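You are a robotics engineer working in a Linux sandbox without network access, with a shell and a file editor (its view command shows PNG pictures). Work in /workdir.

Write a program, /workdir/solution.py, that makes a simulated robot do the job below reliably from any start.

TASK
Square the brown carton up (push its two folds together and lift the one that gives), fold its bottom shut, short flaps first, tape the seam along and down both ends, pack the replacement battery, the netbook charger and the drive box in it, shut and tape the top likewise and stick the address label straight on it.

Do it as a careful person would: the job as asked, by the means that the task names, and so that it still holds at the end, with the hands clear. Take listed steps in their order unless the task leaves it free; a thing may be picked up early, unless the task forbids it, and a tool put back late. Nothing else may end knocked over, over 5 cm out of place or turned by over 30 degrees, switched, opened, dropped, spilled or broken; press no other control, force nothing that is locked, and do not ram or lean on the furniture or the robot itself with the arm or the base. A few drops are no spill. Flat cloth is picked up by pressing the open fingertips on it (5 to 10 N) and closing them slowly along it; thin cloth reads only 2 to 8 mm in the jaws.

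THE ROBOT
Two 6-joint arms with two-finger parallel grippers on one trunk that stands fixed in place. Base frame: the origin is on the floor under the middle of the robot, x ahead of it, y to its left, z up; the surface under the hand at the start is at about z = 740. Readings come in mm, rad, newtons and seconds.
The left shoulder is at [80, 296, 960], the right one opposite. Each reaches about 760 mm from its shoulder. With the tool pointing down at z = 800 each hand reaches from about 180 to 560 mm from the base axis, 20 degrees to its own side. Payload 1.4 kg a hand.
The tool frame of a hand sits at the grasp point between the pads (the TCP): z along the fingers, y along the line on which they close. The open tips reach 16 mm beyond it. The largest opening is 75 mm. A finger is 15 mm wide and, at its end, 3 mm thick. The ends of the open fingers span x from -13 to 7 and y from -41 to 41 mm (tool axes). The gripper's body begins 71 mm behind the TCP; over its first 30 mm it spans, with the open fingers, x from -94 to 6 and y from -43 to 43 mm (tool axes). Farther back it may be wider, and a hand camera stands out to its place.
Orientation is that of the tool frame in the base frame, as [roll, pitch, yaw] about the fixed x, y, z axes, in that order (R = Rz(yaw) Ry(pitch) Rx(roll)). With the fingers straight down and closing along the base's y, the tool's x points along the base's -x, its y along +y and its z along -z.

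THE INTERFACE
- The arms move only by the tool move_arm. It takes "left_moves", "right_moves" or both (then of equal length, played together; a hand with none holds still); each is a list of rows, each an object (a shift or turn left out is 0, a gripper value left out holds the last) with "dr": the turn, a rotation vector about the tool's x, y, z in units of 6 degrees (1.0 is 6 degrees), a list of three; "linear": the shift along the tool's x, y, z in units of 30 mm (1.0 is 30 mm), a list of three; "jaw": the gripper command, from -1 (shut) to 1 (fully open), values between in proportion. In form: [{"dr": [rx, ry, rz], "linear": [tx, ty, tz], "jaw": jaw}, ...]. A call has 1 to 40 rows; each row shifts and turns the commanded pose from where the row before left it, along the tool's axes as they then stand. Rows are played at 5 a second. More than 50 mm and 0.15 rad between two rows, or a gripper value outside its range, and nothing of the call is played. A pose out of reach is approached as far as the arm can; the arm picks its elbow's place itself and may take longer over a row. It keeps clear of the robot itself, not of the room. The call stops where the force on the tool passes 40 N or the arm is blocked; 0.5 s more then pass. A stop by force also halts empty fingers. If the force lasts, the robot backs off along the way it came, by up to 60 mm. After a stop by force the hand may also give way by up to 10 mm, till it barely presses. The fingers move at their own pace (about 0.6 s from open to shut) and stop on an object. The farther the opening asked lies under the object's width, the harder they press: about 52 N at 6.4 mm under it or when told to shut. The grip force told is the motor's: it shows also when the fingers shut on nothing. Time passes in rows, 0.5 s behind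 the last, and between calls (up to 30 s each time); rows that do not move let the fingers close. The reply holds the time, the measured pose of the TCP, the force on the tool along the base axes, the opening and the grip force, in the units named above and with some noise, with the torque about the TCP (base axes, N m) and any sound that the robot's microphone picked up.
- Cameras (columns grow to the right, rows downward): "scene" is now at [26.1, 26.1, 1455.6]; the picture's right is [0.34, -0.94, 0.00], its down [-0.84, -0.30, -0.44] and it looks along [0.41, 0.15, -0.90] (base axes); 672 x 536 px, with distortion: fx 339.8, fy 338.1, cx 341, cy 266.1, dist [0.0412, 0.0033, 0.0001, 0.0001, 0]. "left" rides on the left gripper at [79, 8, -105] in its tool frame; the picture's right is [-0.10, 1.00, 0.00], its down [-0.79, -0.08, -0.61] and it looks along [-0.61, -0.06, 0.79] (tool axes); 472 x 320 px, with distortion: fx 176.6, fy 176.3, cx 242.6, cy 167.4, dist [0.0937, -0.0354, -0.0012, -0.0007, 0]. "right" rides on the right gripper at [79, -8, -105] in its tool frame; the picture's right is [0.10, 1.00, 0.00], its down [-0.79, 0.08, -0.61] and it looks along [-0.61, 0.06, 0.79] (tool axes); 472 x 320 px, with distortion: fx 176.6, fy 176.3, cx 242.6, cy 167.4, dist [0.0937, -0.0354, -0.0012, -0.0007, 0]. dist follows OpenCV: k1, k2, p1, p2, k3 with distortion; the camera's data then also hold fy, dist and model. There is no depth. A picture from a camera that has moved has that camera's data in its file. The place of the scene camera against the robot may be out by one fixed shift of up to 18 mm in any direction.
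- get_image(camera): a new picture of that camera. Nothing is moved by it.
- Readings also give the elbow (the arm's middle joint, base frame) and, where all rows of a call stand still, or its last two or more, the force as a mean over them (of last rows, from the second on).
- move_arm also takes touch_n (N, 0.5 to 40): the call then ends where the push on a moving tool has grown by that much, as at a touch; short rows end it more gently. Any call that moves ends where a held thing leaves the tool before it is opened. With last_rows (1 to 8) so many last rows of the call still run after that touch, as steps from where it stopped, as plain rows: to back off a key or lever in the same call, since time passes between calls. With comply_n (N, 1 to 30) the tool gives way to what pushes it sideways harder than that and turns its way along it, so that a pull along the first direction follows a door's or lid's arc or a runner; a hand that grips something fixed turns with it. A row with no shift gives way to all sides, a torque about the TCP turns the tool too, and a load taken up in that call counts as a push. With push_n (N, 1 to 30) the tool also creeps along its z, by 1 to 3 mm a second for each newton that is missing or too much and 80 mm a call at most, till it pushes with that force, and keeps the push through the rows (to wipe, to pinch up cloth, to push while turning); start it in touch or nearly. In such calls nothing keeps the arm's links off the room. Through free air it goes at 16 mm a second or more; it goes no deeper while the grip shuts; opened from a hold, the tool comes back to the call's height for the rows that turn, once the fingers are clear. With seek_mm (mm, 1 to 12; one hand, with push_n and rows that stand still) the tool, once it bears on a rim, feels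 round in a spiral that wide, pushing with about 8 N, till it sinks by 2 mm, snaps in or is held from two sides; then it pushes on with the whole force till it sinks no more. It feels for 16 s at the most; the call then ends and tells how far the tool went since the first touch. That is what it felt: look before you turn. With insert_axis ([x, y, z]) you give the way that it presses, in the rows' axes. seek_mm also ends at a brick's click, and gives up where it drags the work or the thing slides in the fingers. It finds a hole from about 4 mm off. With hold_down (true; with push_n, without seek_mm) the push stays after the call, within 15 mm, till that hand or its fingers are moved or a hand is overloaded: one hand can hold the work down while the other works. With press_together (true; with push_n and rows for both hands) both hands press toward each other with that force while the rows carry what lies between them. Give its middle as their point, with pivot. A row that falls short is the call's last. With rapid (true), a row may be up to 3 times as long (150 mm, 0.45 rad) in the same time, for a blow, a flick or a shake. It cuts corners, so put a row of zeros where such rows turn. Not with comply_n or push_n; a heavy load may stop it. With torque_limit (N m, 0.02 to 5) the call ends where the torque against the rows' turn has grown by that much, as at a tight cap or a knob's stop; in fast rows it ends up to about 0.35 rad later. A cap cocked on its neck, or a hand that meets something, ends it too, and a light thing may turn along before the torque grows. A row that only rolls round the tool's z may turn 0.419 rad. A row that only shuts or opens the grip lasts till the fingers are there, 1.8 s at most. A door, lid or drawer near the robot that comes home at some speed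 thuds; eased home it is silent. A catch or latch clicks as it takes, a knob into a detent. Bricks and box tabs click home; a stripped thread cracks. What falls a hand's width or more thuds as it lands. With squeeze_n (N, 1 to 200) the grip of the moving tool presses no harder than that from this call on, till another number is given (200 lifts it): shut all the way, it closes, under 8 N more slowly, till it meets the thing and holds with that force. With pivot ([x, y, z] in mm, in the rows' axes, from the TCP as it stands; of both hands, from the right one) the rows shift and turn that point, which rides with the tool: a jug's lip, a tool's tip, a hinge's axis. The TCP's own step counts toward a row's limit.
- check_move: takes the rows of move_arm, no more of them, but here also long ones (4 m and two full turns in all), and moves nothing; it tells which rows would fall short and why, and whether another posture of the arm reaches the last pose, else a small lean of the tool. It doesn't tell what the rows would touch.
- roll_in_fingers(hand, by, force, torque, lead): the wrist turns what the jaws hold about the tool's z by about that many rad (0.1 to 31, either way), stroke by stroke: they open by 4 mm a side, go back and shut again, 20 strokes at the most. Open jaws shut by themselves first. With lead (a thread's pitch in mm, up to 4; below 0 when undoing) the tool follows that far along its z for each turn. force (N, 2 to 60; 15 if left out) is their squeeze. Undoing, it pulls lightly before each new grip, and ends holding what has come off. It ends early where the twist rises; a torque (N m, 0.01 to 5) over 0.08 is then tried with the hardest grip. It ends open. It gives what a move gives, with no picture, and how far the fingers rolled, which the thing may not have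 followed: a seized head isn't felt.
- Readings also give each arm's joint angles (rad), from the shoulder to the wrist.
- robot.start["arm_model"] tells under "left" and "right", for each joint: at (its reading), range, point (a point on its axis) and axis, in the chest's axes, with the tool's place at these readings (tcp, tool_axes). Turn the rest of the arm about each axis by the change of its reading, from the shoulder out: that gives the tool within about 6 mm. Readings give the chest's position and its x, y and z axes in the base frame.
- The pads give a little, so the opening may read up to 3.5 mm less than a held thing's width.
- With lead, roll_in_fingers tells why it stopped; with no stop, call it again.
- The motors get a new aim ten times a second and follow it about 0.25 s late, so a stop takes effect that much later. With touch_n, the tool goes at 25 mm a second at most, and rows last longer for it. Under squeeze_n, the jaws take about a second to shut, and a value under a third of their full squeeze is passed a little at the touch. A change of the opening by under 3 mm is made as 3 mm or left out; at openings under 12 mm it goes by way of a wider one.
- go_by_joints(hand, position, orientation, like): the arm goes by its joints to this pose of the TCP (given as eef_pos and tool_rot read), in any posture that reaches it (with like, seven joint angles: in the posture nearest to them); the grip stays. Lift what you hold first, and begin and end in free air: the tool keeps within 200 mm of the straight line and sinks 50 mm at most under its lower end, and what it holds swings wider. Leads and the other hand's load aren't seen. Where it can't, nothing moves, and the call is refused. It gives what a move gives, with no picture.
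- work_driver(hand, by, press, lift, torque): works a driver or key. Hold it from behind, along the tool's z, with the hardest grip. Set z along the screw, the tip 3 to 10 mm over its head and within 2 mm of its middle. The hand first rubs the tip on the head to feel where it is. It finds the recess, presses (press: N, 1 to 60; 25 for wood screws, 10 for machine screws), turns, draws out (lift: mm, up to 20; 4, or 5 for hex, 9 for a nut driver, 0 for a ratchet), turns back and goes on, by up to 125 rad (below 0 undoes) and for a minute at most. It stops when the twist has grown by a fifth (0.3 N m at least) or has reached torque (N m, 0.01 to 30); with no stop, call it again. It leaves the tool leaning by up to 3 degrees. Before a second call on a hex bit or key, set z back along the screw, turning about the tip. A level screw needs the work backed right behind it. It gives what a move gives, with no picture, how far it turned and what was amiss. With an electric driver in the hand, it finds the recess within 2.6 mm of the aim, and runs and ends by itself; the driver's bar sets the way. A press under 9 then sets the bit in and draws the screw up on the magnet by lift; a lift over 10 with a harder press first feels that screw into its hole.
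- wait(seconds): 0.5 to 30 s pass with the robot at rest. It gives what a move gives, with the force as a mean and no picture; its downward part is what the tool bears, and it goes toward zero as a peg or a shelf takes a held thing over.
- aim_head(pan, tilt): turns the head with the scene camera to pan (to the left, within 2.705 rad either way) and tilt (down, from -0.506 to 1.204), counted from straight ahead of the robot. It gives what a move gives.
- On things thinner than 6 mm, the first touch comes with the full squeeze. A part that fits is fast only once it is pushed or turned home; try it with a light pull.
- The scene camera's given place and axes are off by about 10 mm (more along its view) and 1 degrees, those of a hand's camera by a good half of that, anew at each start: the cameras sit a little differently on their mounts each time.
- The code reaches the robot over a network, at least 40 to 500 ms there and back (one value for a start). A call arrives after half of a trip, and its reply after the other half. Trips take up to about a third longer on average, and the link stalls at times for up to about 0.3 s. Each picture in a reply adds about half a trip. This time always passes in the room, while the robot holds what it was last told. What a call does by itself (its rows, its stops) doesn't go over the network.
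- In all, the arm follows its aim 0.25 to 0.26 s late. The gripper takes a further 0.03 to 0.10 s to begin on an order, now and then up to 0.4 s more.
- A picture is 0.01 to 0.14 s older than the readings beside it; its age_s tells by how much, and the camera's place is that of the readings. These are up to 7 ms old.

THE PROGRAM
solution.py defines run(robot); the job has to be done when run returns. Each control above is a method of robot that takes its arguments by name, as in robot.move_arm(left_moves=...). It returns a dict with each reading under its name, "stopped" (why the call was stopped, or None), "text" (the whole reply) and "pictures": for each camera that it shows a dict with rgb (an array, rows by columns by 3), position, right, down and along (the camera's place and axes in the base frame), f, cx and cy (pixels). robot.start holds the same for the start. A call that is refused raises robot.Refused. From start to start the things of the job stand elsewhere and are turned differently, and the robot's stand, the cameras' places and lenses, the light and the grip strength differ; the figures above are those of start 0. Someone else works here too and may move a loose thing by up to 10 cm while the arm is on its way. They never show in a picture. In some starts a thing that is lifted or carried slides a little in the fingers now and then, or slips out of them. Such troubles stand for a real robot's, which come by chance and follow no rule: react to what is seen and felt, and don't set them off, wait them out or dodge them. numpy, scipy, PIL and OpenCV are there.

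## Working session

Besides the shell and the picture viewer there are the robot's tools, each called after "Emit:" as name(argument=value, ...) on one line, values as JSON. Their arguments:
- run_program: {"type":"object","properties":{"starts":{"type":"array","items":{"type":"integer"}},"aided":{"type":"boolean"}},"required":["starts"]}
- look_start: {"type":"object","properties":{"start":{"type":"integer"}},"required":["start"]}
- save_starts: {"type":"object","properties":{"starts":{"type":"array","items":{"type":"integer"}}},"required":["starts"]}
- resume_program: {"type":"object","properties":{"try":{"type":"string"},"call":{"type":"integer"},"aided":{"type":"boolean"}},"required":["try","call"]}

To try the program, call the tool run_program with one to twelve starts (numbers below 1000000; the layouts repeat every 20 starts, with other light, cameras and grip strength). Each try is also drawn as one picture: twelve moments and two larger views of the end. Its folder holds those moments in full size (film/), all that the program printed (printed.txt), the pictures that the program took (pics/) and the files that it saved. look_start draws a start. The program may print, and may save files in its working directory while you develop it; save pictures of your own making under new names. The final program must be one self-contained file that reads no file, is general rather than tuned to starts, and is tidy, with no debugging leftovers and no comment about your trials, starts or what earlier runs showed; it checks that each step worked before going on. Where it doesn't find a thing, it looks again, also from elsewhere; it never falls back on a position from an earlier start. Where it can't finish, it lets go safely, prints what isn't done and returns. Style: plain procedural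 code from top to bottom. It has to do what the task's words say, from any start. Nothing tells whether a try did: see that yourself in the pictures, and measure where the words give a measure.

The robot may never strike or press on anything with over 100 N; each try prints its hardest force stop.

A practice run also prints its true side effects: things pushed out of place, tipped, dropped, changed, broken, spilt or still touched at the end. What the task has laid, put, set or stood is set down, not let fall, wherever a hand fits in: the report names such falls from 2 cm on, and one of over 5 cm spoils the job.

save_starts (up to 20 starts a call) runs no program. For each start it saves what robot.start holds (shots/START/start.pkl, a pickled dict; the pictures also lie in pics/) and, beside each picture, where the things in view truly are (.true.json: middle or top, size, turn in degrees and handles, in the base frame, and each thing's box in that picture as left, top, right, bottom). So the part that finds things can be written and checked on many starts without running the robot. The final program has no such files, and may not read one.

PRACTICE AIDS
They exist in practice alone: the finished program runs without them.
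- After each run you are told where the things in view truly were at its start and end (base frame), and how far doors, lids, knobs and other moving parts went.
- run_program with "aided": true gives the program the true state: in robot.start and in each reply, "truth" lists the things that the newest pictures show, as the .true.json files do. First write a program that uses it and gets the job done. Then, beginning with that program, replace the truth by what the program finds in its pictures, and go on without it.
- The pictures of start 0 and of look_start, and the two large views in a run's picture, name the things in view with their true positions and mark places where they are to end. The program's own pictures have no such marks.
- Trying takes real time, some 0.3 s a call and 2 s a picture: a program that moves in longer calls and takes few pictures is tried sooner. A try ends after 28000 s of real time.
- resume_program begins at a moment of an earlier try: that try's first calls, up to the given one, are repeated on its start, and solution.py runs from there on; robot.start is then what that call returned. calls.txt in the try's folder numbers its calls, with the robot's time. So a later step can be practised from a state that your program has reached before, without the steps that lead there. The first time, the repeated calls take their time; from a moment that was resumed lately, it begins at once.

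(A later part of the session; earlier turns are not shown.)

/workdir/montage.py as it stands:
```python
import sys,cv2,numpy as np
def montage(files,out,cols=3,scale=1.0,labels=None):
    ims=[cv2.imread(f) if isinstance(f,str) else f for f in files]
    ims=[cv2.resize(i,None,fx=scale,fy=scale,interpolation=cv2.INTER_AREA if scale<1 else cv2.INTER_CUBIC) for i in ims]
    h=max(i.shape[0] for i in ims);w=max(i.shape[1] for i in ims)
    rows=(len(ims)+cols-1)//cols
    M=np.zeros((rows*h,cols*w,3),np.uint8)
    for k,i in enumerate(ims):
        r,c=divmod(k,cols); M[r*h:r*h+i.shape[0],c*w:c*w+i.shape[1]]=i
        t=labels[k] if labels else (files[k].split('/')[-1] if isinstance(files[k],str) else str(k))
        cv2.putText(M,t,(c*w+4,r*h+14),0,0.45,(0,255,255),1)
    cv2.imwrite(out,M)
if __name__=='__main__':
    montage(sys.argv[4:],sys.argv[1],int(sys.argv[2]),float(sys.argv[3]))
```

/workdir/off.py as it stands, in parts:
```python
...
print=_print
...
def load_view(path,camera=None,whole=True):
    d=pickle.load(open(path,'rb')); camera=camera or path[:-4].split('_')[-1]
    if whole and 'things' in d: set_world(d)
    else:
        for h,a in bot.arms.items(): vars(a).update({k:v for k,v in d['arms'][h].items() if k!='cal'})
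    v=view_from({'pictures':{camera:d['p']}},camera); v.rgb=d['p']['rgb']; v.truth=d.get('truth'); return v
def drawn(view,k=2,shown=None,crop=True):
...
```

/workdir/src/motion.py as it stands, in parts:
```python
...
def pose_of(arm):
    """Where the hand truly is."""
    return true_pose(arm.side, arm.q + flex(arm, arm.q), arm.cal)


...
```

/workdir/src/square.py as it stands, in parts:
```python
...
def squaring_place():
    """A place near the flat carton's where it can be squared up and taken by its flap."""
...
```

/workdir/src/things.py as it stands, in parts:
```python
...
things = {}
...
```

```bash
cd /workdir; cat src/handle.py; cut -c1-200 runs/081_start32/log.txt | sed -n 76,200p | grep -v "^    [rl] p"; ls runs/081_start32 | head -30
```

```text
# ---------------------------------------------------------------- finding, sliding and carrying things

def refit(view, thing, widest):
    """Fit a thing to a view, looking for it farther and farther off. Tells the share of its edges that fit."""
    expected, found = thing.state.copy(), []
    spread = vec(12, 12, 8, 0.01, 4, 4, 8, 8, 3)[:len(expected)]
    for reach, turns in ((0, ()), (35, np.arange(-20, 21, 4)), (125, np.arange(-48, 49, 6)), (300, np.arange(-90, 90, 7.5))):
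        if reach <= widest and (not found or max(fit for fit, _ in found) < 0.64):
            thing.state = expected.copy()
            if reach:
                search(view, thing, expected[0] + vec(-reach, reach), expected[1] + vec(-reach, reach), expected[2] + turns)
            fit = adjust([view], [thing], [(thing.state, thing.state.copy(), spread)], (8, 5, 3))[0]
            found.append((fit - min(apart(thing.state, expected), 120) / 1500, thing.state))
    fit, thing.state = max(found, key=lambda one: one[0])
    if fit<0.6 or len(found)>1 or not callable(thing.model) and fit<0.7: print('   fit',thing.name,view.camera,*['%.2f'%f for f,_ in found],thing.state)
    if fit < 0.42:
        thing.state = expected
    return fit


def locate(name, camera="scene"):
    """Find a thing anew, also where it has been moved. Tells how far it lay from where it was thought to be."""
    thing = things[name]
    expected = thing.state.copy()
    if camera == "scene" or refit(look(camera), thing, 125) < 0.42:
        park(*[arm for arm in bot.arms.values() if not len(arm.holds)])
        if refit(look("scene"), thing, 300) < 0.42:
            raise Trouble("the %s is not to be seen" % name)
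        if camera != "scene":
            return np.inf
    return apart(thing.state, expected)


def still_there(name):
    """Whether a thing is where it was, as far as it shows past the arms. If not, it is found anew."""
    thing = things[name]
    expected = thing.state.copy()
    refit(look("scene"), thing, 125)
    if apart(thing.state, expected) < 12:
        thing.state = expected
        return True
    locate(name)
    return False


def look_round():
    """See whether things are still where they were, and find those that have been moved or have fallen."""
    park(*bot.arms.values())
    view = look("scene")
    for thing in things.values():
        expected = thing.state.copy()
        if thing.name == "carton":
            refit(view, thing, 125)
        elif refit(view, thing, 0) > 0.5 or refit(view, thing, 125) < 0.6 or apart(thing.state, expected) < 12:
            thing.state = expected
        else: print('moved',thing.name,expected,thing.state)


def apart(a, b):
    """The distance between two states, with a degree counted as 1.5 mm."""
    return size((a[..., :3] - b[..., :3]) * vec(1, 1, 1.5))


def tip_pose(point, R, at=TIP):
    return point - apply(R, at), R


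def backed(pose, by):
    """A pose drawn back along the fingers."""
    return pose[0] - pose[1][..., 2] * by, pose[1]


def raised(pose, by):
    return pose[0] + Z * by, pose[1]


def reach(arm, pose):
    travel(arm, pose)
    settle(arm)


def press(arm, path, push, **options):
    """Follow a path in touch with something."""
    return follow((arm, path, push), learn=False, **options)


def let_off(arm, by):
    """Stop pushing and leave from where the hand has got to."""
    here = pose_of(arm)
    press(arm, [here] * 2 + line(here, (here[0] + by, here[1]), 12), np.zeros(3))


def tools(tilts, turns=30, rolls=30):
    """Tool orientations at these angles from straight down, leaning to all sides and rolled all ways."""
    return np.array([turn(Z, az) @ turn(-Y, tilt) @ turn(Z, roll) @ tool_axes(-Z, X) for tilt in tilts
                     for az in (range(0, 360, turns) if tilt else (0,)) for roll in range(0, 360, rolls)])


def tilt_of(R):
    return np.degrees(np.arccos(np.clip(-R[..., 2, 2], -1, 1)))


def slide(name, goal, spots, jaw, force=5):
    """Slide a thing to a goal state by pressing the fingertips on one of some spots of its top."""
    thing = things[name]
    flat = thing.model is MODELS[name]
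    R = tools((0, 15, 30, 42))
    R = R[np.abs(R[:, 2, 1]) * jaw < 1]
    options = [tip_pose(spot + Z * 7.5 * np.abs(R[:, 2, :1]), R) for spot in spots]
    p, R = (np.concatenate(one) for one in zip(*options))
    for _ in range(3):
        ends = placed(np.array([thing.state[:3], goal[:3]])[:, None], (p, R))
        ease = {side: np.min([ease_of(arm, raised(ends, z), (name, "table"), NOBODY, jaw) for z in (0, 50)], axis=(0, 1)).clip(None, 20) - tilt_of(R) / 8
                for side, arm in bot.arms.items()}
        arm = bot.arms[max(SIDES, key=lambda side: ease[side].max())]
        k = ease[arm.side].argmax()
        if ease[arm.side][k] < -4:
            raise Trouble("the %s is out of reach" % name)
        park(other(arm))
        arm.jaw = jaw
        reach(arm, raised(placed(thing.state, (p[k], R[k])), 50))
        if locate(name, arm.side) > 25 if flat else not still_there(name):
            continue
        start, end = placed(thing.state, (p[k], R[k])), placed(goal, (p[k], R[k]))
        go(arm, *raised(start, 8), step=10)
        press(arm, line(arm.goal, start, 4) + [start] * 2, -Z * force)
        press(arm, line(start, end, 7), (unit(end[0] - start[0] + 1e-6) / 2 - Z) * force)
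        for _ in range(2):
            p_off, R_off = end[0] - pose_of(arm)[0], end[1] @ pose_of(arm)[1].T
            press(arm, line(arm.goal, (arm.goal[0] + p_off * vec(1, 1, 0), turn(Z, np.degrees(rotvec(R_off)[2])) @ arm.goal[1]), 4), arm.push)
        press(arm, [pose_of(arm)] * 2, -Z * force * 0.8)
        let_off(arm, Z * 50)
        thing.state[:3] = goal[:3]; cshow('slid',DBG.aid)
        locate(name, arm.side if flat else "scene")
        if apart(thing.state, goal) < 14:
            break


def item_grips(name, tilts=range(-45, 46, 15), shifts=(0,)):
    """Poses of a hand that holds an item across its width, in the item's frame."""
    flip, tilt, shift = grid_of((1, -1), tilts, shifts).T
    R = turn(Y, tilt) @ tool_axes(-Z, X * flip[:, None])
    height = 4 + 7.5 * np.abs(R[:, 2, 0]) + max(0, 2 * MODELS[name][0][2][2] - 22)
    return tip_pose(np.c_[shift, 0 * shift, height] + R[:, :, 2] * vec(8, 0, 0), R)


def open_for(name):
    return min(75, 2 * MODELS[name][0][2][1] + 20)


def held_balls(model, grip, spacing=28):
    balls = balls_of(model, spacing)
    return np.c_[(balls[:, :3] - grip[0]) @ grip[1], np.full(len(balls), 2.0)]


def grip_seen(arm, name, grip, cameras):
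    """The hand's pose in the frame of what it holds, as some cameras show it: the thing may have slid between the pads."""
    views, (p, R) = [look(camera) for camera in cameras], pose_of(arm)

    def slid(by):
        return shifted(grip, np.r_[grip[1] @ by[:3], grip[1] @ np.radians(by[3:])])

    def model(by):
        at, axes = slid(by)[0], R @ slid(by)[1].T
        return [(p + axes @ (middle - at) - Z * TABLE, axes @ own, *rest) for middle, own, *rest in MODELS[name]]

    thing = SimpleNamespace(model=model, state=np.zeros(9))
    free = [(thing.state, 0, vec(1e-3, 1e-3, 1e-3, 6, 0.7, 5, 0.7, 4, 0.7))] + [(view.nudge, 0, 2 * NUDGE_SPREAD) for view in views]
    fits = adjust(views, [thing], free, (9, 6, 4, 3))
    print('   in hand',name,cameras,np.round(fits,2),thing.state[3:]); DBG.held=thing
    return slid(thing.state[3:]) if max(fits) > 0.4 else grip


def take(arm, name, grip, jaw, width, squeeze, load):
    """Grip a thing. Tells whether it is in the hand; it is not if it had been moved or the jaws missed it."""
    thing = things[name]
    arm.jaw = jaw
    reach(arm, backed(placed(thing.state, grip), 55))
    if locate(name, arm.side) > 20:
        return False
    pose = placed(thing.state, grip)
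    go(arm, *backed(pose, 30), step=10)
    stopped = go(arm, *pose, step=7)
    settle(arm)
    set_jaw(arm, 0, squeeze_n=squeeze)
    print('take',name,arm.side,arm.width)
    if stopped or abs(arm.width - width) > 5:
        set_jaw(arm, jaw)
        go(arm, *backed(pose, 55), step=10, learn=False)
        return False
    arm.holds, arm.load = held_balls(MODELS[name], grip), (load[0], (load[1] - grip[0]) @ grip[1])
    arm.held = SimpleNamespace(name=name, state=things.pop(name).state, grip=grip, jaw=jaw, width=arm.width)
    return True


def set_down(arm, pose, jaw):
    """Lower what the hand holds from a little above a pose till it rests, and open the jaws."""
    go(arm, *raised(pose, 2), step=6, learn=False)
    arm.load = None
    press(arm, [raised(pose, 1), pose, pose], np.zeros(3))
    arm.held, arm.holds = None, ()
    set_jaw(arm, jaw)


def put_down(arm, goal):
    """Lay what the hand holds on the table."""
    held = arm.held
    travel(arm, raised(placed(goal, held.grip), 40))
    pose = placed(goal, grip_seen(arm, held.name, held.grip, (arm.side,)))
    go(arm, *raised(pose, 20), step=8)
    settle(arm)
    set_down(arm, pose, held.jaw)
    new_thing(held.name, *goal)
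    go(arm, *backed(pose, 55), step=10)
    locate(held.name, arm.side); tshow(held.name)


WEIGHTS = {"battery": 3.0, "charger": 1.8, "drive box": 1.3}


def take_item(arm, name, grip):
    half = MODELS[name][0][2]
    return take(arm, name, grip, open_for(name), 2 * half[1] - 1, 14 if name == "drive box" else 35, (WEIGHTS[name], Z * half[2]))


def grip_ease(arm, name, states, grips):
    """The ease of each grip on an item in each state."""
    poses = placed(states[:, None], grips)
    return np.minimum(*[ease_of(arm, pose, ("table",), NOBODY, open_for(name), (name,)) for pose in (poses, backed(poses, 55))])


def fetch_nearer(name):
    """Slide an item that no grip reaches to where one does."""
    now, balls = things[name].state, balls_of(MODELS[name])
    states = now + grid_of(range(-135, 76, 15), range(-75, 76, 15), (0,))
    ease = np.min([np.max([grip_ease(arm, name, states, item_grips(name)).max(1) for arm in bot.arms.values()], axis=0),
                   on_table(placed_balls(states, balls)).min(1) + 20] + [
                   gaps(placed_balls(on_way, balls), skip=(name, "table")).min(1) + 5 for on_way in (states, (states + now) / 2)], axis=0)
    slide(name, states[np.argmax(np.minimum(ease, 20) - apart(states, now) / 20)], [Z * 2 * MODELS[name][0][2][2]], 0)


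def hindrance(name, states):
    """How much an item lies in the way of later steps, for each of its states."""
    return sum(np.clip(5 - item_gap(name, states, zone) / 9, 0, 5) for zone in bot.needed)


def move_item(name, zone, handy=None):
    """Put an item down outside a zone; if there is room, also off the places needed later and where it is handy for packing.

    With handy, some grips, it goes where the left hand can take it by one of these, or else at all."""
    grips, balls = item_grips(name), balls_of(MODELS[name], 50)
    for _ in range(5):
        now = things[name].state
        states = grid_of(range(int(bot.table[0]) + 20, 580, 25), range(int(bot.table[1]) - 25, -400, -25), now[2] + np.arange(-90, 91, 22.5))
        spread = placed_balls(states, balls)
        room = gaps(spread, skip=(name, "table")).min(1)
        keep = (room > 20) & (on_table(spread).min(1) > -12) & (item_gap(name, states, zone) > 20)
        states, cost = states[keep], (apart(states, now) / 100 + np.clip(50 - room, 0, 30) / 6)[keep]
        if not handy:
            cost += hindrance(name, states)
        states, cost = (a[np.argsort(cost)[:1200]] for a in (states, cost))
        for some, price in ((handy or bot.packing_grips[name], 40 if handy else 5), (grips, 40 if handy else 8)):
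            cost += (grip_ease(bot.arms["left"], name, states, some).max(1) < 10) * price
        options = []
        for arm in bot.arms.values():
            here = np.minimum(grip_ease(arm, name, now[None], grips)[0], 18)
            if here.max() > 2 and len(states):
                some = picked(grips, here > 2)
                ease = np.minimum(grip_ease(arm, name, states, some), here[here > 2])
                score = ease * 0.7 - 100 * (ease < 2) - cost[:, None] - tilt_of(some[1]) / 12
                i, k = np.unravel_index(score.argmax(), score.shape)
                options.append((score[i, k], arm, picked(some, k), states[i]))
        if not options:
            print('fetch',name,now,len(states))
            fetch_nearer(name)
            continue
        score, arm, grip, goal = max(options, key=lambda option: option[0])
        print('move',name,round(score),arm.side,now.round(),goal.round(),tilt_of(grip[1]).round())
        if score < -70:
            raise Trouble("no room for the " + name)
        park(other(arm))
        if take_item(arm, name, grip):
            go(arm, *raised(arm.goal, 45), step=10)
            put_down(arm, goal)
            return
    raise Trouble("the %s could not be moved" % name)


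def item_gap(name, states, zone):
    """How far an item lies from the low balls of a zone, for each of its states."""
    low = zone[zone[:, 2] - zone[:, 3] < TABLE + 45]
    cells = np.unique((low[:, :2] / 14).round(), axis=0) * 14
    origin, axes = frame_of(states)
    x, y = np.moveaxis(np.abs((cells - origin[:, None, :2]) @ axes[:, :2, :2]) - MODELS[name][0][2][:2], -1, 0)
    return corner_gap(x, y).min(1)


def clear(zone):
    """Move the items out of a zone."""
    for name in ITEMS:
        if name in things and item_gap(name, things[name].state[None], zone)[0] < 10:
            move_item(name, zone)
#313 th25 c [294. -59. 746.] -106.0 n [ 96 -28   0] 
#315 th45 c [294. -59. 746.] -106.0 n [ 96 -28   0] 
   fit carton left 0.58 0.56 0.56 [ 313.     3.2 -105.6]
#339 slid c [300. -60. 746.] -106.0 n [ 96 -27   0] 
   fit carton left 0.23 0.27 0.27 [ 315.3   11.5 -109.4]
   fit carton scene 0.66 [ 317.2   10.8 -104.6]
   fit carton left 0.53 0.54 0.54 [ 317.5    1.9 -104.9]
#361 slid c [300. -60. 746.] -106.0 n [ 96 -27   0] 
   fit carton left 0.19 0.29 0.30 [ 314.7   10.9 -107.4]
   fit carton scene 0.26 0.73 [ 316.5   11.8 -105.5]
   fit carton left 0.62 0.56 0.56 [ 318.9    3.1 -105.5]
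#381 slid c [301. -60. 746.] -106.0 n [ 96 -27   0] 
   fit carton left 0.18 0.53 0.34 [ 309.8    6.8 -105.6]
   fit carton right 0.62 0.62 0.62 [ 311.7   11.9 -104.8]
  [392] right hand out of reach, approached as far as the arm can: row 2 (row 2: the arm would meet the robot's body; short by 4.0 mm and 0.017 rad)
#401 lift c [301. -60. 746.] -106.0 n [ 96 -27   0] 
#403 lift c [301. -60. 746.] -106.0 n [ 96 -27   0] 
#405 lift c [301. -60. 746.] -106.0 n [ 96 -27   0] 
#407 lift c [301. -60. 746.] -106.0 n [ 96 -27   0] 
#409 th15 c [301. -60. 746.] -106.0 n [ 96 -27   0] 
#411 th25 c [301. -60. 746.] -106.0 n [ 96 -27   0] 
#413 th45 c [301. -60. 746.] -106.0 n [ 96 -27   0] 
Trouble: the carton does not open
   fit leaflet scene 0.62 [699.5 237.9 -93.3]
   fit carton left 0.49 0.50 0.50 [ 314.5    4.3 -104.9]
#437 slid c [301. -60. 746.] -106.0 n [ 96 -27   0] 
   fit carton left 0.18 0.28 0.35 [ 310.8   11.5 -108.4]
   fit carton scene 0.67 [ 315.3   12.6 -104.8]
   fit carton left 0.58 0.17 0.28 [ 318.3    2.8 -105.4]
#457 slid c [300. -59. 746.] -106.0 n [ 96 -27   0] 
   fit carton left 0.14 0.58 0.30 [ 315.     5.7 -105.3]
   fit carton left 0.48 0.46 0.46 [ 313.6    4.9 -105. ]
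#472 slid c [300. -59. 746.] -106.0 n [ 96 -27   0] 
   fit carton left 0.17 0.30 0.31 [ 309.8   11.4 -108.1]
   fit carton scene 0.62 0.77 [ 316.    12.  -105.1]
  [488] right hand out of reach, approached as far as the arm can: row 3 (row 3: the arm would meet the robot's body; short by 4.0 mm and 0.0 rad)
#498 lift c [298. -66. 746.] -105.0 n [ 97 -26   0] 
#500 lift c [298. -66. 746.] -105.0 n [ 97 -26   0] 
#502 lift c [298. -66. 746.] -105.0 n [ 97 -26   0] 
#504 lift c [298. -66. 746.] -105.0 n [ 97 -26   0] 
#506 th15 c [298. -66. 746.] -105.0 n [ 97 -26   0] 
#508 th25 c [298. -66. 746.] -105.0 n [ 97 -26   0] 
#510 th45 c [298. -66. 746.] -105.0 n [ 97 -26   0] 
   fit carton left 0.66 [ 315.6   -2.8 -105.2]
#532 slid c [295. -59. 746.] -104.0 n [ 97 -24   0] 
   fit carton left 0.10 0.61 0.33 [ 307.9    6.  -103.7]
   fit carton left 0.61 0.61 0.61 [ 308.4    5.6 -104. ]
#547 slid c [298. -64. 746.] -104.0 n [ 97 -23   0] 
   fit carton left 0.23 0.61 0.29 [ 313.7   -1.6 -102.8]
   fit carton left 0.53 0.27 0.51 [ 313.1   -5.6 -102.7]
#560 slid c [300. -68. 746.] -103.0 n [ 97 -23   0] 
   fit carton left 0.23 0.34 0.27 [ 313.5    1.5 -105. ]
  [578] right hand out of reach, approached as far as the arm can: row 3 (row 3: the arm would meet the robot's body; short by 5.0 mm and 0.0 rad)
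#586 lift c [298. -73. 746.] -103.0 n [ 97 -23   0] 
#588 lift c [298. -73. 746.] -103.0 n [ 97 -23   0] 
#590 lift c [298. -73. 746.] -103.0 n [ 97 -23   0] 
#592 lift c [298. -73. 746.] -103.0 n [ 97 -23   0] 
#594 th15 c [298. -73. 746.] -103.0 n [ 97 -23   0] 
#596 th25 c [298. -73. 746.] -103.0 n [ 97 -23   0] 
#598 th45 c [298. -73. 746.] -103.0 n [ 97 -23   0] 
   fit carton scene 0.66 [ 310.3   -0.8 -102.5]
   fit carton left 0.58 0.24 0.39 [ 311.1  -10.3 -102.5]
#620 slid c [298. -66. 746.] -103.0 n [ 97 -23   0] 
   fit carton left 0.16 0.62 0.56 [ 311.5    4.9 -102.4]
   fit carton left 0.70 [ 308.9    6.3 -102.8]
#633 slid c [298. -60. 746.] -103.0 n [ 97 -23   0] 
   fit carton left 0.22 0.39 0.31 [ 304.6    9.5 -103.7]
   fit carton scene 0.35 0.69 [ 309.9   12.3 -102.8]
   fit carton left 0.61 0.15 0.41 [ 310.9    2.3 -102.4]
#655 slid c [297. -59. 746.] -103.0 n [ 97 -23   0] 
   fit carton left 0.17 0.60 0.58 [ 310.7    7.1 -102.5]
  [668] right hand out of reach, approached as far as the arm can: row 3 (row 3: the arm would meet the robot's body; short by 3.0 mm and 0.0 rad)
#678 lift c [296. -60. 746.] -103.0 n [ 97 -23   0] 
#680 lift c [296. -60. 746.] -103.0 n [ 97 -23   0] 
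#682 lift c [296. -60. 746.] -103.0 n [ 97 -23   0] 
#684 lift c [296. -60. 746.] -103.0 n [ 97 -23   0] 
#686 th15 c [296. -60. 746.] -103.0 n [ 97 -23   0] 
#688 th25 c [296. -60. 746.] -103.0 n [ 97 -23   0] 
#690 th45 c [296. -60. 746.] -103.0 n [ 97 -23   0] 
Trouble: the carton does not open
   fit leaflet scene 0.61 [699.5 238.  -93.4]
   fit carton left 0.57 0.31 0.49 [ 308.     3.7 -102.2]
#714 slid c [296. -60. 746.] -103.0 n [ 97 -23   0] 
   fit carton left 0.21 0.18 0.25 [308.3  -0.5 -99. ]
   fit carton scene 0.41 0.73 [ 309.3   12.  -102.6]
   fit carton left 0.61 0.26 0.61 [ 309.9    6.3 -102.3]
#735 slid c [296. -60. 746.] -103.0 n [ 98 -20   0] 
   fit carton left 0.22 0.61 0.61 [ 308.3    8.9 -100.8]
   fit carton left 0.59 0.15 0.26 [ 308.3    5.8 -101.4]
#750 slid c [296. -60. 746.] -103.0 n [ 98 -20   0] 
   fit carton left 0.17 0.31 0.22 [ 299.4   13.2 -103.9]
   fit carton scene 0.50 0.71 [ 305.2   14.6 -101.1]
   fit carton right 0.69 [ 303.4   14.4 -100.4]
  [766] right hand out of reach, approached as far as the arm can: row 4 (row 4: the arm would meet the robot's body; short by 4.0 mm and 0.0 rad)
#776 lift c [294. -64. 746.] -101.0 n [ 98 -19   0] 
#778 lift c [294. -64. 746.] -101.0 n [ 98 -19   0] 
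#780 lift c [294. -64. 746.] -101.0 n [ 98 -19   0] 
calls.txt
ck_1.pkl
ck_2.pkl
ck_survey.pkl
film
film.png
leads.txt
log.txt
pics
printed.txt
solution.py
v005_scene.pkl
v005_scene.png
v008_left.pkl
v008_left.png
v011_left.pkl
v011_left.png
v014_left.pkl
v014_left.png
v017_left.pkl
v017_left.png
v020_left.pkl
v020_left.png
v023_left.pkl
v023_left.png
v026_left.pkl
v026_left.png
v029_left.pkl
v029_left.png
v032_left.pkl
```

```bash
cd /workdir; ls runs/081_start32/ | grep "^v1[4-9].*png\|^v2[0-2].*png"; cat off.py; cat ed.py; sed -n 145,160p runs/081_start32/calls.txt | cut -c1-200
```

```text
v140_scene.png
v143_scene.png
v148_left.png
v158_left.png
v163_left.png
v173_left.png
v177_scene.png
v185_left.png
v195_left.png
v201_right.png
for f in open('/workdir/parts.txt').read().split()+['debug']: exec(open(f'/workdir/src/{f}.py').read())
print=_print
import sys,glob
from montage import montage
bot.arms={s:SimpleNamespace(side=s,bias=np.zeros(6),drive=np.zeros(6),cal=np.zeros(15),load=None,held=None,holds=(),push=np.zeros(3),point=TIP,jaw=40.,width=40.,q=vec(-0.95,0,1.25,1.2,np.pi/2,0)) for s in SIDES}
L,R=bot.arms['left'],bot.arms['right']
def load_view(path,camera=None,whole=True):
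    d=pickle.load(open(path,'rb')); camera=camera or path[:-4].split('_')[-1]
    if whole and 'things' in d: set_world(d)
    else:
        for h,a in bot.arms.items(): vars(a).update({k:v for k,v in d['arms'][h].items() if k!='cal'})
    v=view_from({'pictures':{camera:d['p']}},camera); v.rgb=d['p']['rgb']; v.truth=d.get('truth'); return v
def drawn(view,k=2,shown=None,crop=True):
    im=cv2.resize(view.rgb[:,:,::-1],None,fx=k,fy=k,interpolation=cv2.INTER_CUBIC); mask=open_pixels(view); pose=camera_pose(view); U=[]
    cs=cv2.findContours((cv2.resize(mask,None,fx=k,fy=k)>.99).astype('u1'),cv2.RETR_LIST,cv2.CHAIN_APPROX_SIMPLE)[0]; cv2.drawContours(im,cs,-1,(255,0,255),1)
    for t in shown or things.values():
        m=edge_marks(view,t,mask,3); e=edge_errors(view,pose,parts_of(t),m)
        for u,e_,w in zip(m.pixels+m.normal*e[:,None],e,m.weight):
            u=(u+.5)*k-.5; U.append(u); cv2.circle(im,tuple((u*16).astype(int)),14,(0,255,0) if abs(e_)<1 and w>.2 else (0,0,255),-1,cv2.LINE_AA,4)
    if crop and U: lo=np.maximum(np.min(U,0)-25,0).astype(int); hi=(np.max(U,0)+25).astype(int); im=im[lo[1]:hi[1],lo[0]:hi[0]]
    return im
def truth_of(run):
    T={}
    for f in sorted(glob.glob(f'/workdir/runs/{run}/*.pkl')):
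        for t in pickle.load(open(f,'rb')).get('truth') or []: T[t['name']]=t
    return T
def sub(f,a,b,n=1):
    f='src/'+f+'.py'; s=open(f).read(); assert s.count(a)>=1,(f,a); open(f,'w').write(s.replace(a,b) if n==0 else s.replace(a,b,n))
def between(f,a,b,new):
    f='src/'+f+'.py'; s=open(f).read(); i=s.index(a); j=s.index(b,i) if b else len(s); open(f,'w').write(s[:i]+new+s[j:])
145 332.3 s move_arm
146 333.5 s move_arm
147 334.6 s wait
148 334.7 s get_image
149 336.8 s move_arm
150 338.6 s move_arm
151 341.4 s move_arm
152 343.2 s move_arm
153 344.6 s move_arm
154 345.8 s move_arm
155 348.1 s move_arm
156 348.2 s get_image
157 349.4 s wait
158 349.4 s get_image
159 353.2 s move_arm
160 354.4 s move_arm
```

```bash
cd /workdir; export OMP_NUM_THREADS=1 OPENBLAS_NUM_THREADS=1; cat > t50.py <<'E'
from off import *
ims=[]
for n in ['v143_scene','v148_left','v158_left','v163_left','v173_left','v177_scene']:
    v=load_view('runs/081_start32/'+n+'.pkl')
    if n=='v143_scene': print(things['carton'].state, squaring_place())
    print(n,things['carton'].state,[ (t['name'],t['centre'],t['yaw']) for t in v.truth if t['name']=='brown carton'], pose_of(L)[0], pose_of(L)[1][:,2]*100)
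    im=drawn(v,2,[things['carton']],crop=False) if 'left' in n else drawn(v,3,[things['carton']],crop=False)[500:1140,500:1444]
    cv2.imwrite(f'tmp/a{len(ims)}.png',im); ims.append(f'tmp/a{len(ims)}.png')
E
python t50.py; python montage.py tmp/m.png 2 0.75 tmp/a[0-5].png
```

```text
[ 283.8   42.  -102.4] [313.8  42.  -90.4]
v143_scene [ 283.8   42.  -102.4] [('brown carton', [286.0, 37.0, 742.0], -103.0)] [ 258.7  582.  1142.6] [ 33.9  49.  -80.3]
v148_left [ 283.6   40.7 -102. ] [] [258.5  47.8 815.5] [  -0.     0.6 -100. ]
v158_left [313.6  40.7 -90. ] [('brown carton', [322.0, 17.0, 742.0], -116.0)] [286.6  44.7 821.9] [ -4.5   5.  -99.8]
v163_left [ 312.1   16.6 -115.5] [] [289.9  27.1 816.1] [   0.3   -0.3 -100. ]
v173_left [313.6  40.7 -90. ] [('brown carton', [321.0, 17.0, 742.0], -116.0)] [287.8  47.4 821.7] [ -0.3   4.6 -99.9]
v177_scene [313.6  40.7 -90. ] [('brown carton', [321.0, 17.0, 742.0], -116.0)] [ 258.2  580.3 1139.2] [ 32.9  47.4 -81.7]
```

View /workdir/tmp/m.png

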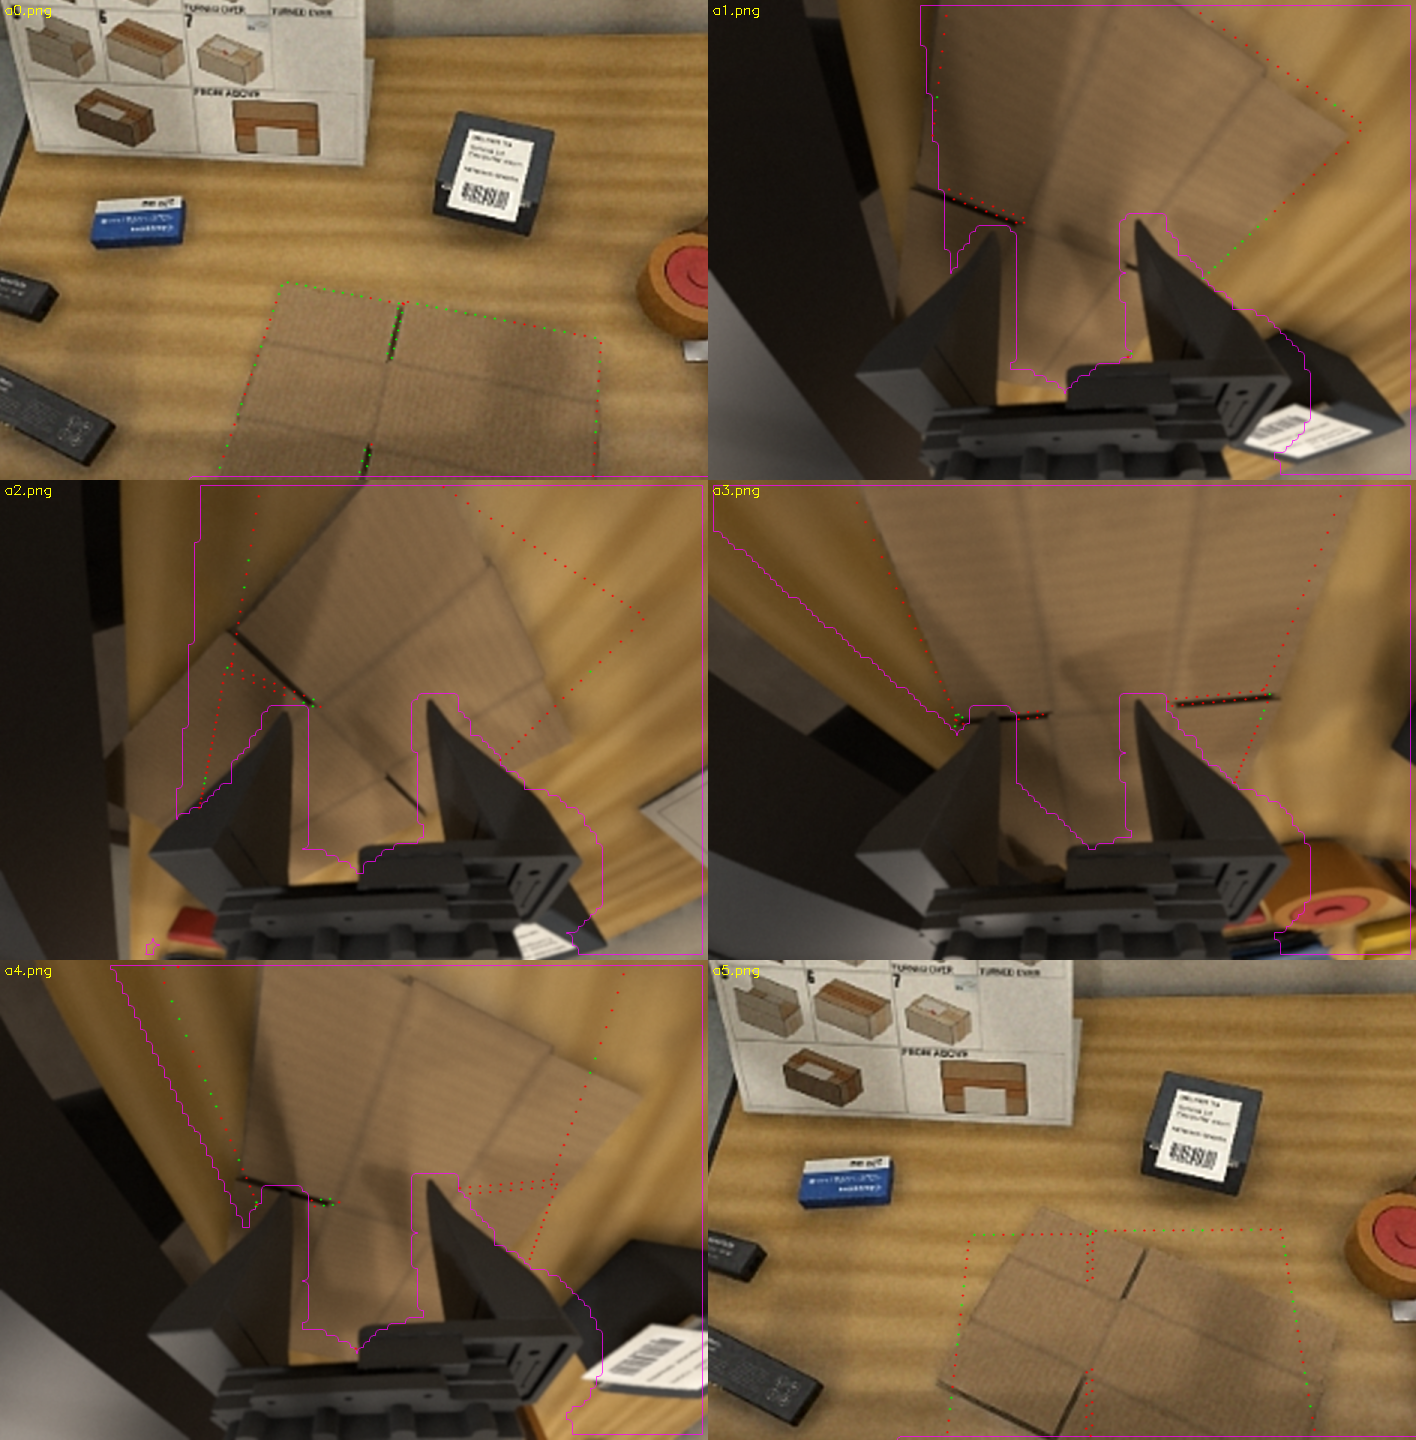

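```bash
cd /workdir; for s in 22 29 31 37; do echo "== $s"; grep -A1 "slid" runs/081_start$s/log.txt | cut -c1-130 | head -14; done; echo; cut -c1-230 runs/081_start21/log.txt | head -40
```

```text
== 22
#487 slid c [420. 114. 856.] -21.0 n [   0    0 -100] lw:87
   fit carton scene 0.55 0.54 0.54 0.54 [422.6 117.5 158. ]
== 29
#153 slid c [312. -80. 746.] -73.0 n [96 29  0] 
   fit carton left 0.25 0.30 0.27 [323.6 -21.1 -79.2]
--
#174 slid c [312. -80. 746.] -73.0 n [96 28  0] 
   fit carton left 0.23 0.25 0.35 [315.9 -19.1 -76.7]
--
#194 slid c [312. -80. 746.] -73.0 n [96 27  0] 
   fit carton left 0.24 0.27 0.29 [318.1 -19.2 -77.7]
--
#254 slid c [315. -80. 746.] -73.0 n [97 26  0] 
   fit carton left 0.23 0.28 0.38 [322.6 -16.7 -76.7]
--
#276 slid c [315. -80. 746.] -73.0 n [97 25  0] 
   fit carton left 0.23 0.30 0.27 [330.5 -20.5 -80.9]
== 31
#649 slid c [ 422. -168.  856.] -8.0 n [   0    0 -100] lw:87
   fit carton scene 0.57 0.57 0.57 0.57 [ 418.2 -167.7  172. ]
--
#666 slid c [ 439. -172.  856.] -4.0 n [   0    0 -100] lw:87
   fit carton scene 0.64 0.66 [ 434.1 -170.   174.6]
== 37
#496 slid c [394. -96. 856.] -16.0 n [   0    0 -100] lw:87
   fit carton scene 0.68 [398.4 -98.  163.5]

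   lea[17. -5. -0.] fee[14. -8.  0.] gun[13. -9.  1.] car[-317. -233.   -8.] dri[14. -5. -0.] bat[13. -4. -1.] cha[13. -4. -0.]
(np.float64(300.0), np.float64(465.0)) {'leaflet': array([808., 196., -86.]), 'feeder': array([ 753., -129.,  -69.]), 'gun': array([ 585., -337.,   -6.]), 'carton': array([ 182., -192.,  -90.]), 'drive box': array([486., 213.,  -6
== checkpoint survey call 63
===== 0 plan the work t 162.2
   fit leaflet scene 0.70 [807.7 195.6 -86.1]
   fit carton scene 0.40 0.44 0.38 [ 175.6 -196.2  -92.2]
work 7 [470. 120. 170.] [ 15.4  27.7 -52.4] 118.9040159975739 12.558392124130684
ready [ 584.8 -336.5   -6.4] [ 554.8 -336.5   63.6] 22.263514715951704 [17.4]
tipping [450. 180. 180.] score 8 way 0 tools 27
#66 done c [508. -28. 746.] -82.0 n [99 13  0] 
== checkpoint 1 call 66
===== 1 make room t 179.8
   fit leaflet scene 0.69 [807.7 195.6 -86.1]
   fit carton scene 0.51 0.52 0.56 [172.5 -95.5 -90.5]
move drive box 9 left [486. 213.  -6.] [445. 440.  -6.] 0.0
   fit drive box left 0.57 0.59 0.59 [485.3 211.8  -6.7]
take drive box left 55.0
   in hand drive box ('left',) [0.9] [-2.8  0.   1.1 -0.2  1.1  0.3]
   fit drive box left 0.60 0.62 0.60 [444.8 441.   -6.9]
#95  drive box true [432.0, 443.0, 751.0] -7.0 0 mine [444.8 441.   -6.9]
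#96 done c [508. -28. 746.] -82.0 n [99 13  0] 
== checkpoint 2 call 96
===== 2 square the carton up t 268.0
   fit leaflet scene 0.70 [807.7 195.6 -86.1]
   fit carton scene 0.63 0.51 0.37 [ 173.4 -101.9  -90.7]
   fit carton right 0.39 0.34 0.34 [ 165.5 -104.5  -89.9]
   fit carton scene 0.54 0.61 0.50 0.33 [ 172.6 -134.3  -90.7]
   fit carton right 0.38 0.24 0.52 [167.6 -26.  -90.2]
   fit carton right 0.30 0.27 0.35 [143.2 -12.2 -90.7]
   fit carton scene 0.55 0.55 0.38 0.45 [171.9 -24.4 -90.4]
  [122] left hand out of reach, approached as far as the arm can: row 29 (row 29: the arm would meet the robot's body; short by 10.0 mm and 0.017 rad)
  [124] left hand out of reach, approached as far as the arm can: row 1 (row 1: the arm would meet the robot's body; short by 8.0 mm and 0.017 rad)
  [126] left hand out of reach, approached as far as the arm can: row 1 (row 1: the arm would meet the robot's body; short by 9.0 mm and 0.017 rad)
Trouble: the left arm was stopped on its way: row 1 (row 1: the arm would meet the robot's body; short by 9.0 mm and 0.017 rad)
  [128] left hand out of reach, approached as far as the arm can: row 3 (row 3: the arm would meet the robot's body; short by 10.0 mm and 0.035 rad)
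   fit leaflet scene 0.70 [807.7 195.6 -86. ]
   fit carton scene 0.55 0.56 0.46 [171.8 -58.5 -90.4]
   fit carton right 0.40 0.19 0.23 [167.2 -57.7 -90.4]
   fit carton scene 0.55 0.51 0.45 0.41 [171.8 -53.8 -90.4]
   fit carton right 0.36 0.25 0.22 [167.2 -53.9 -90.6]
```

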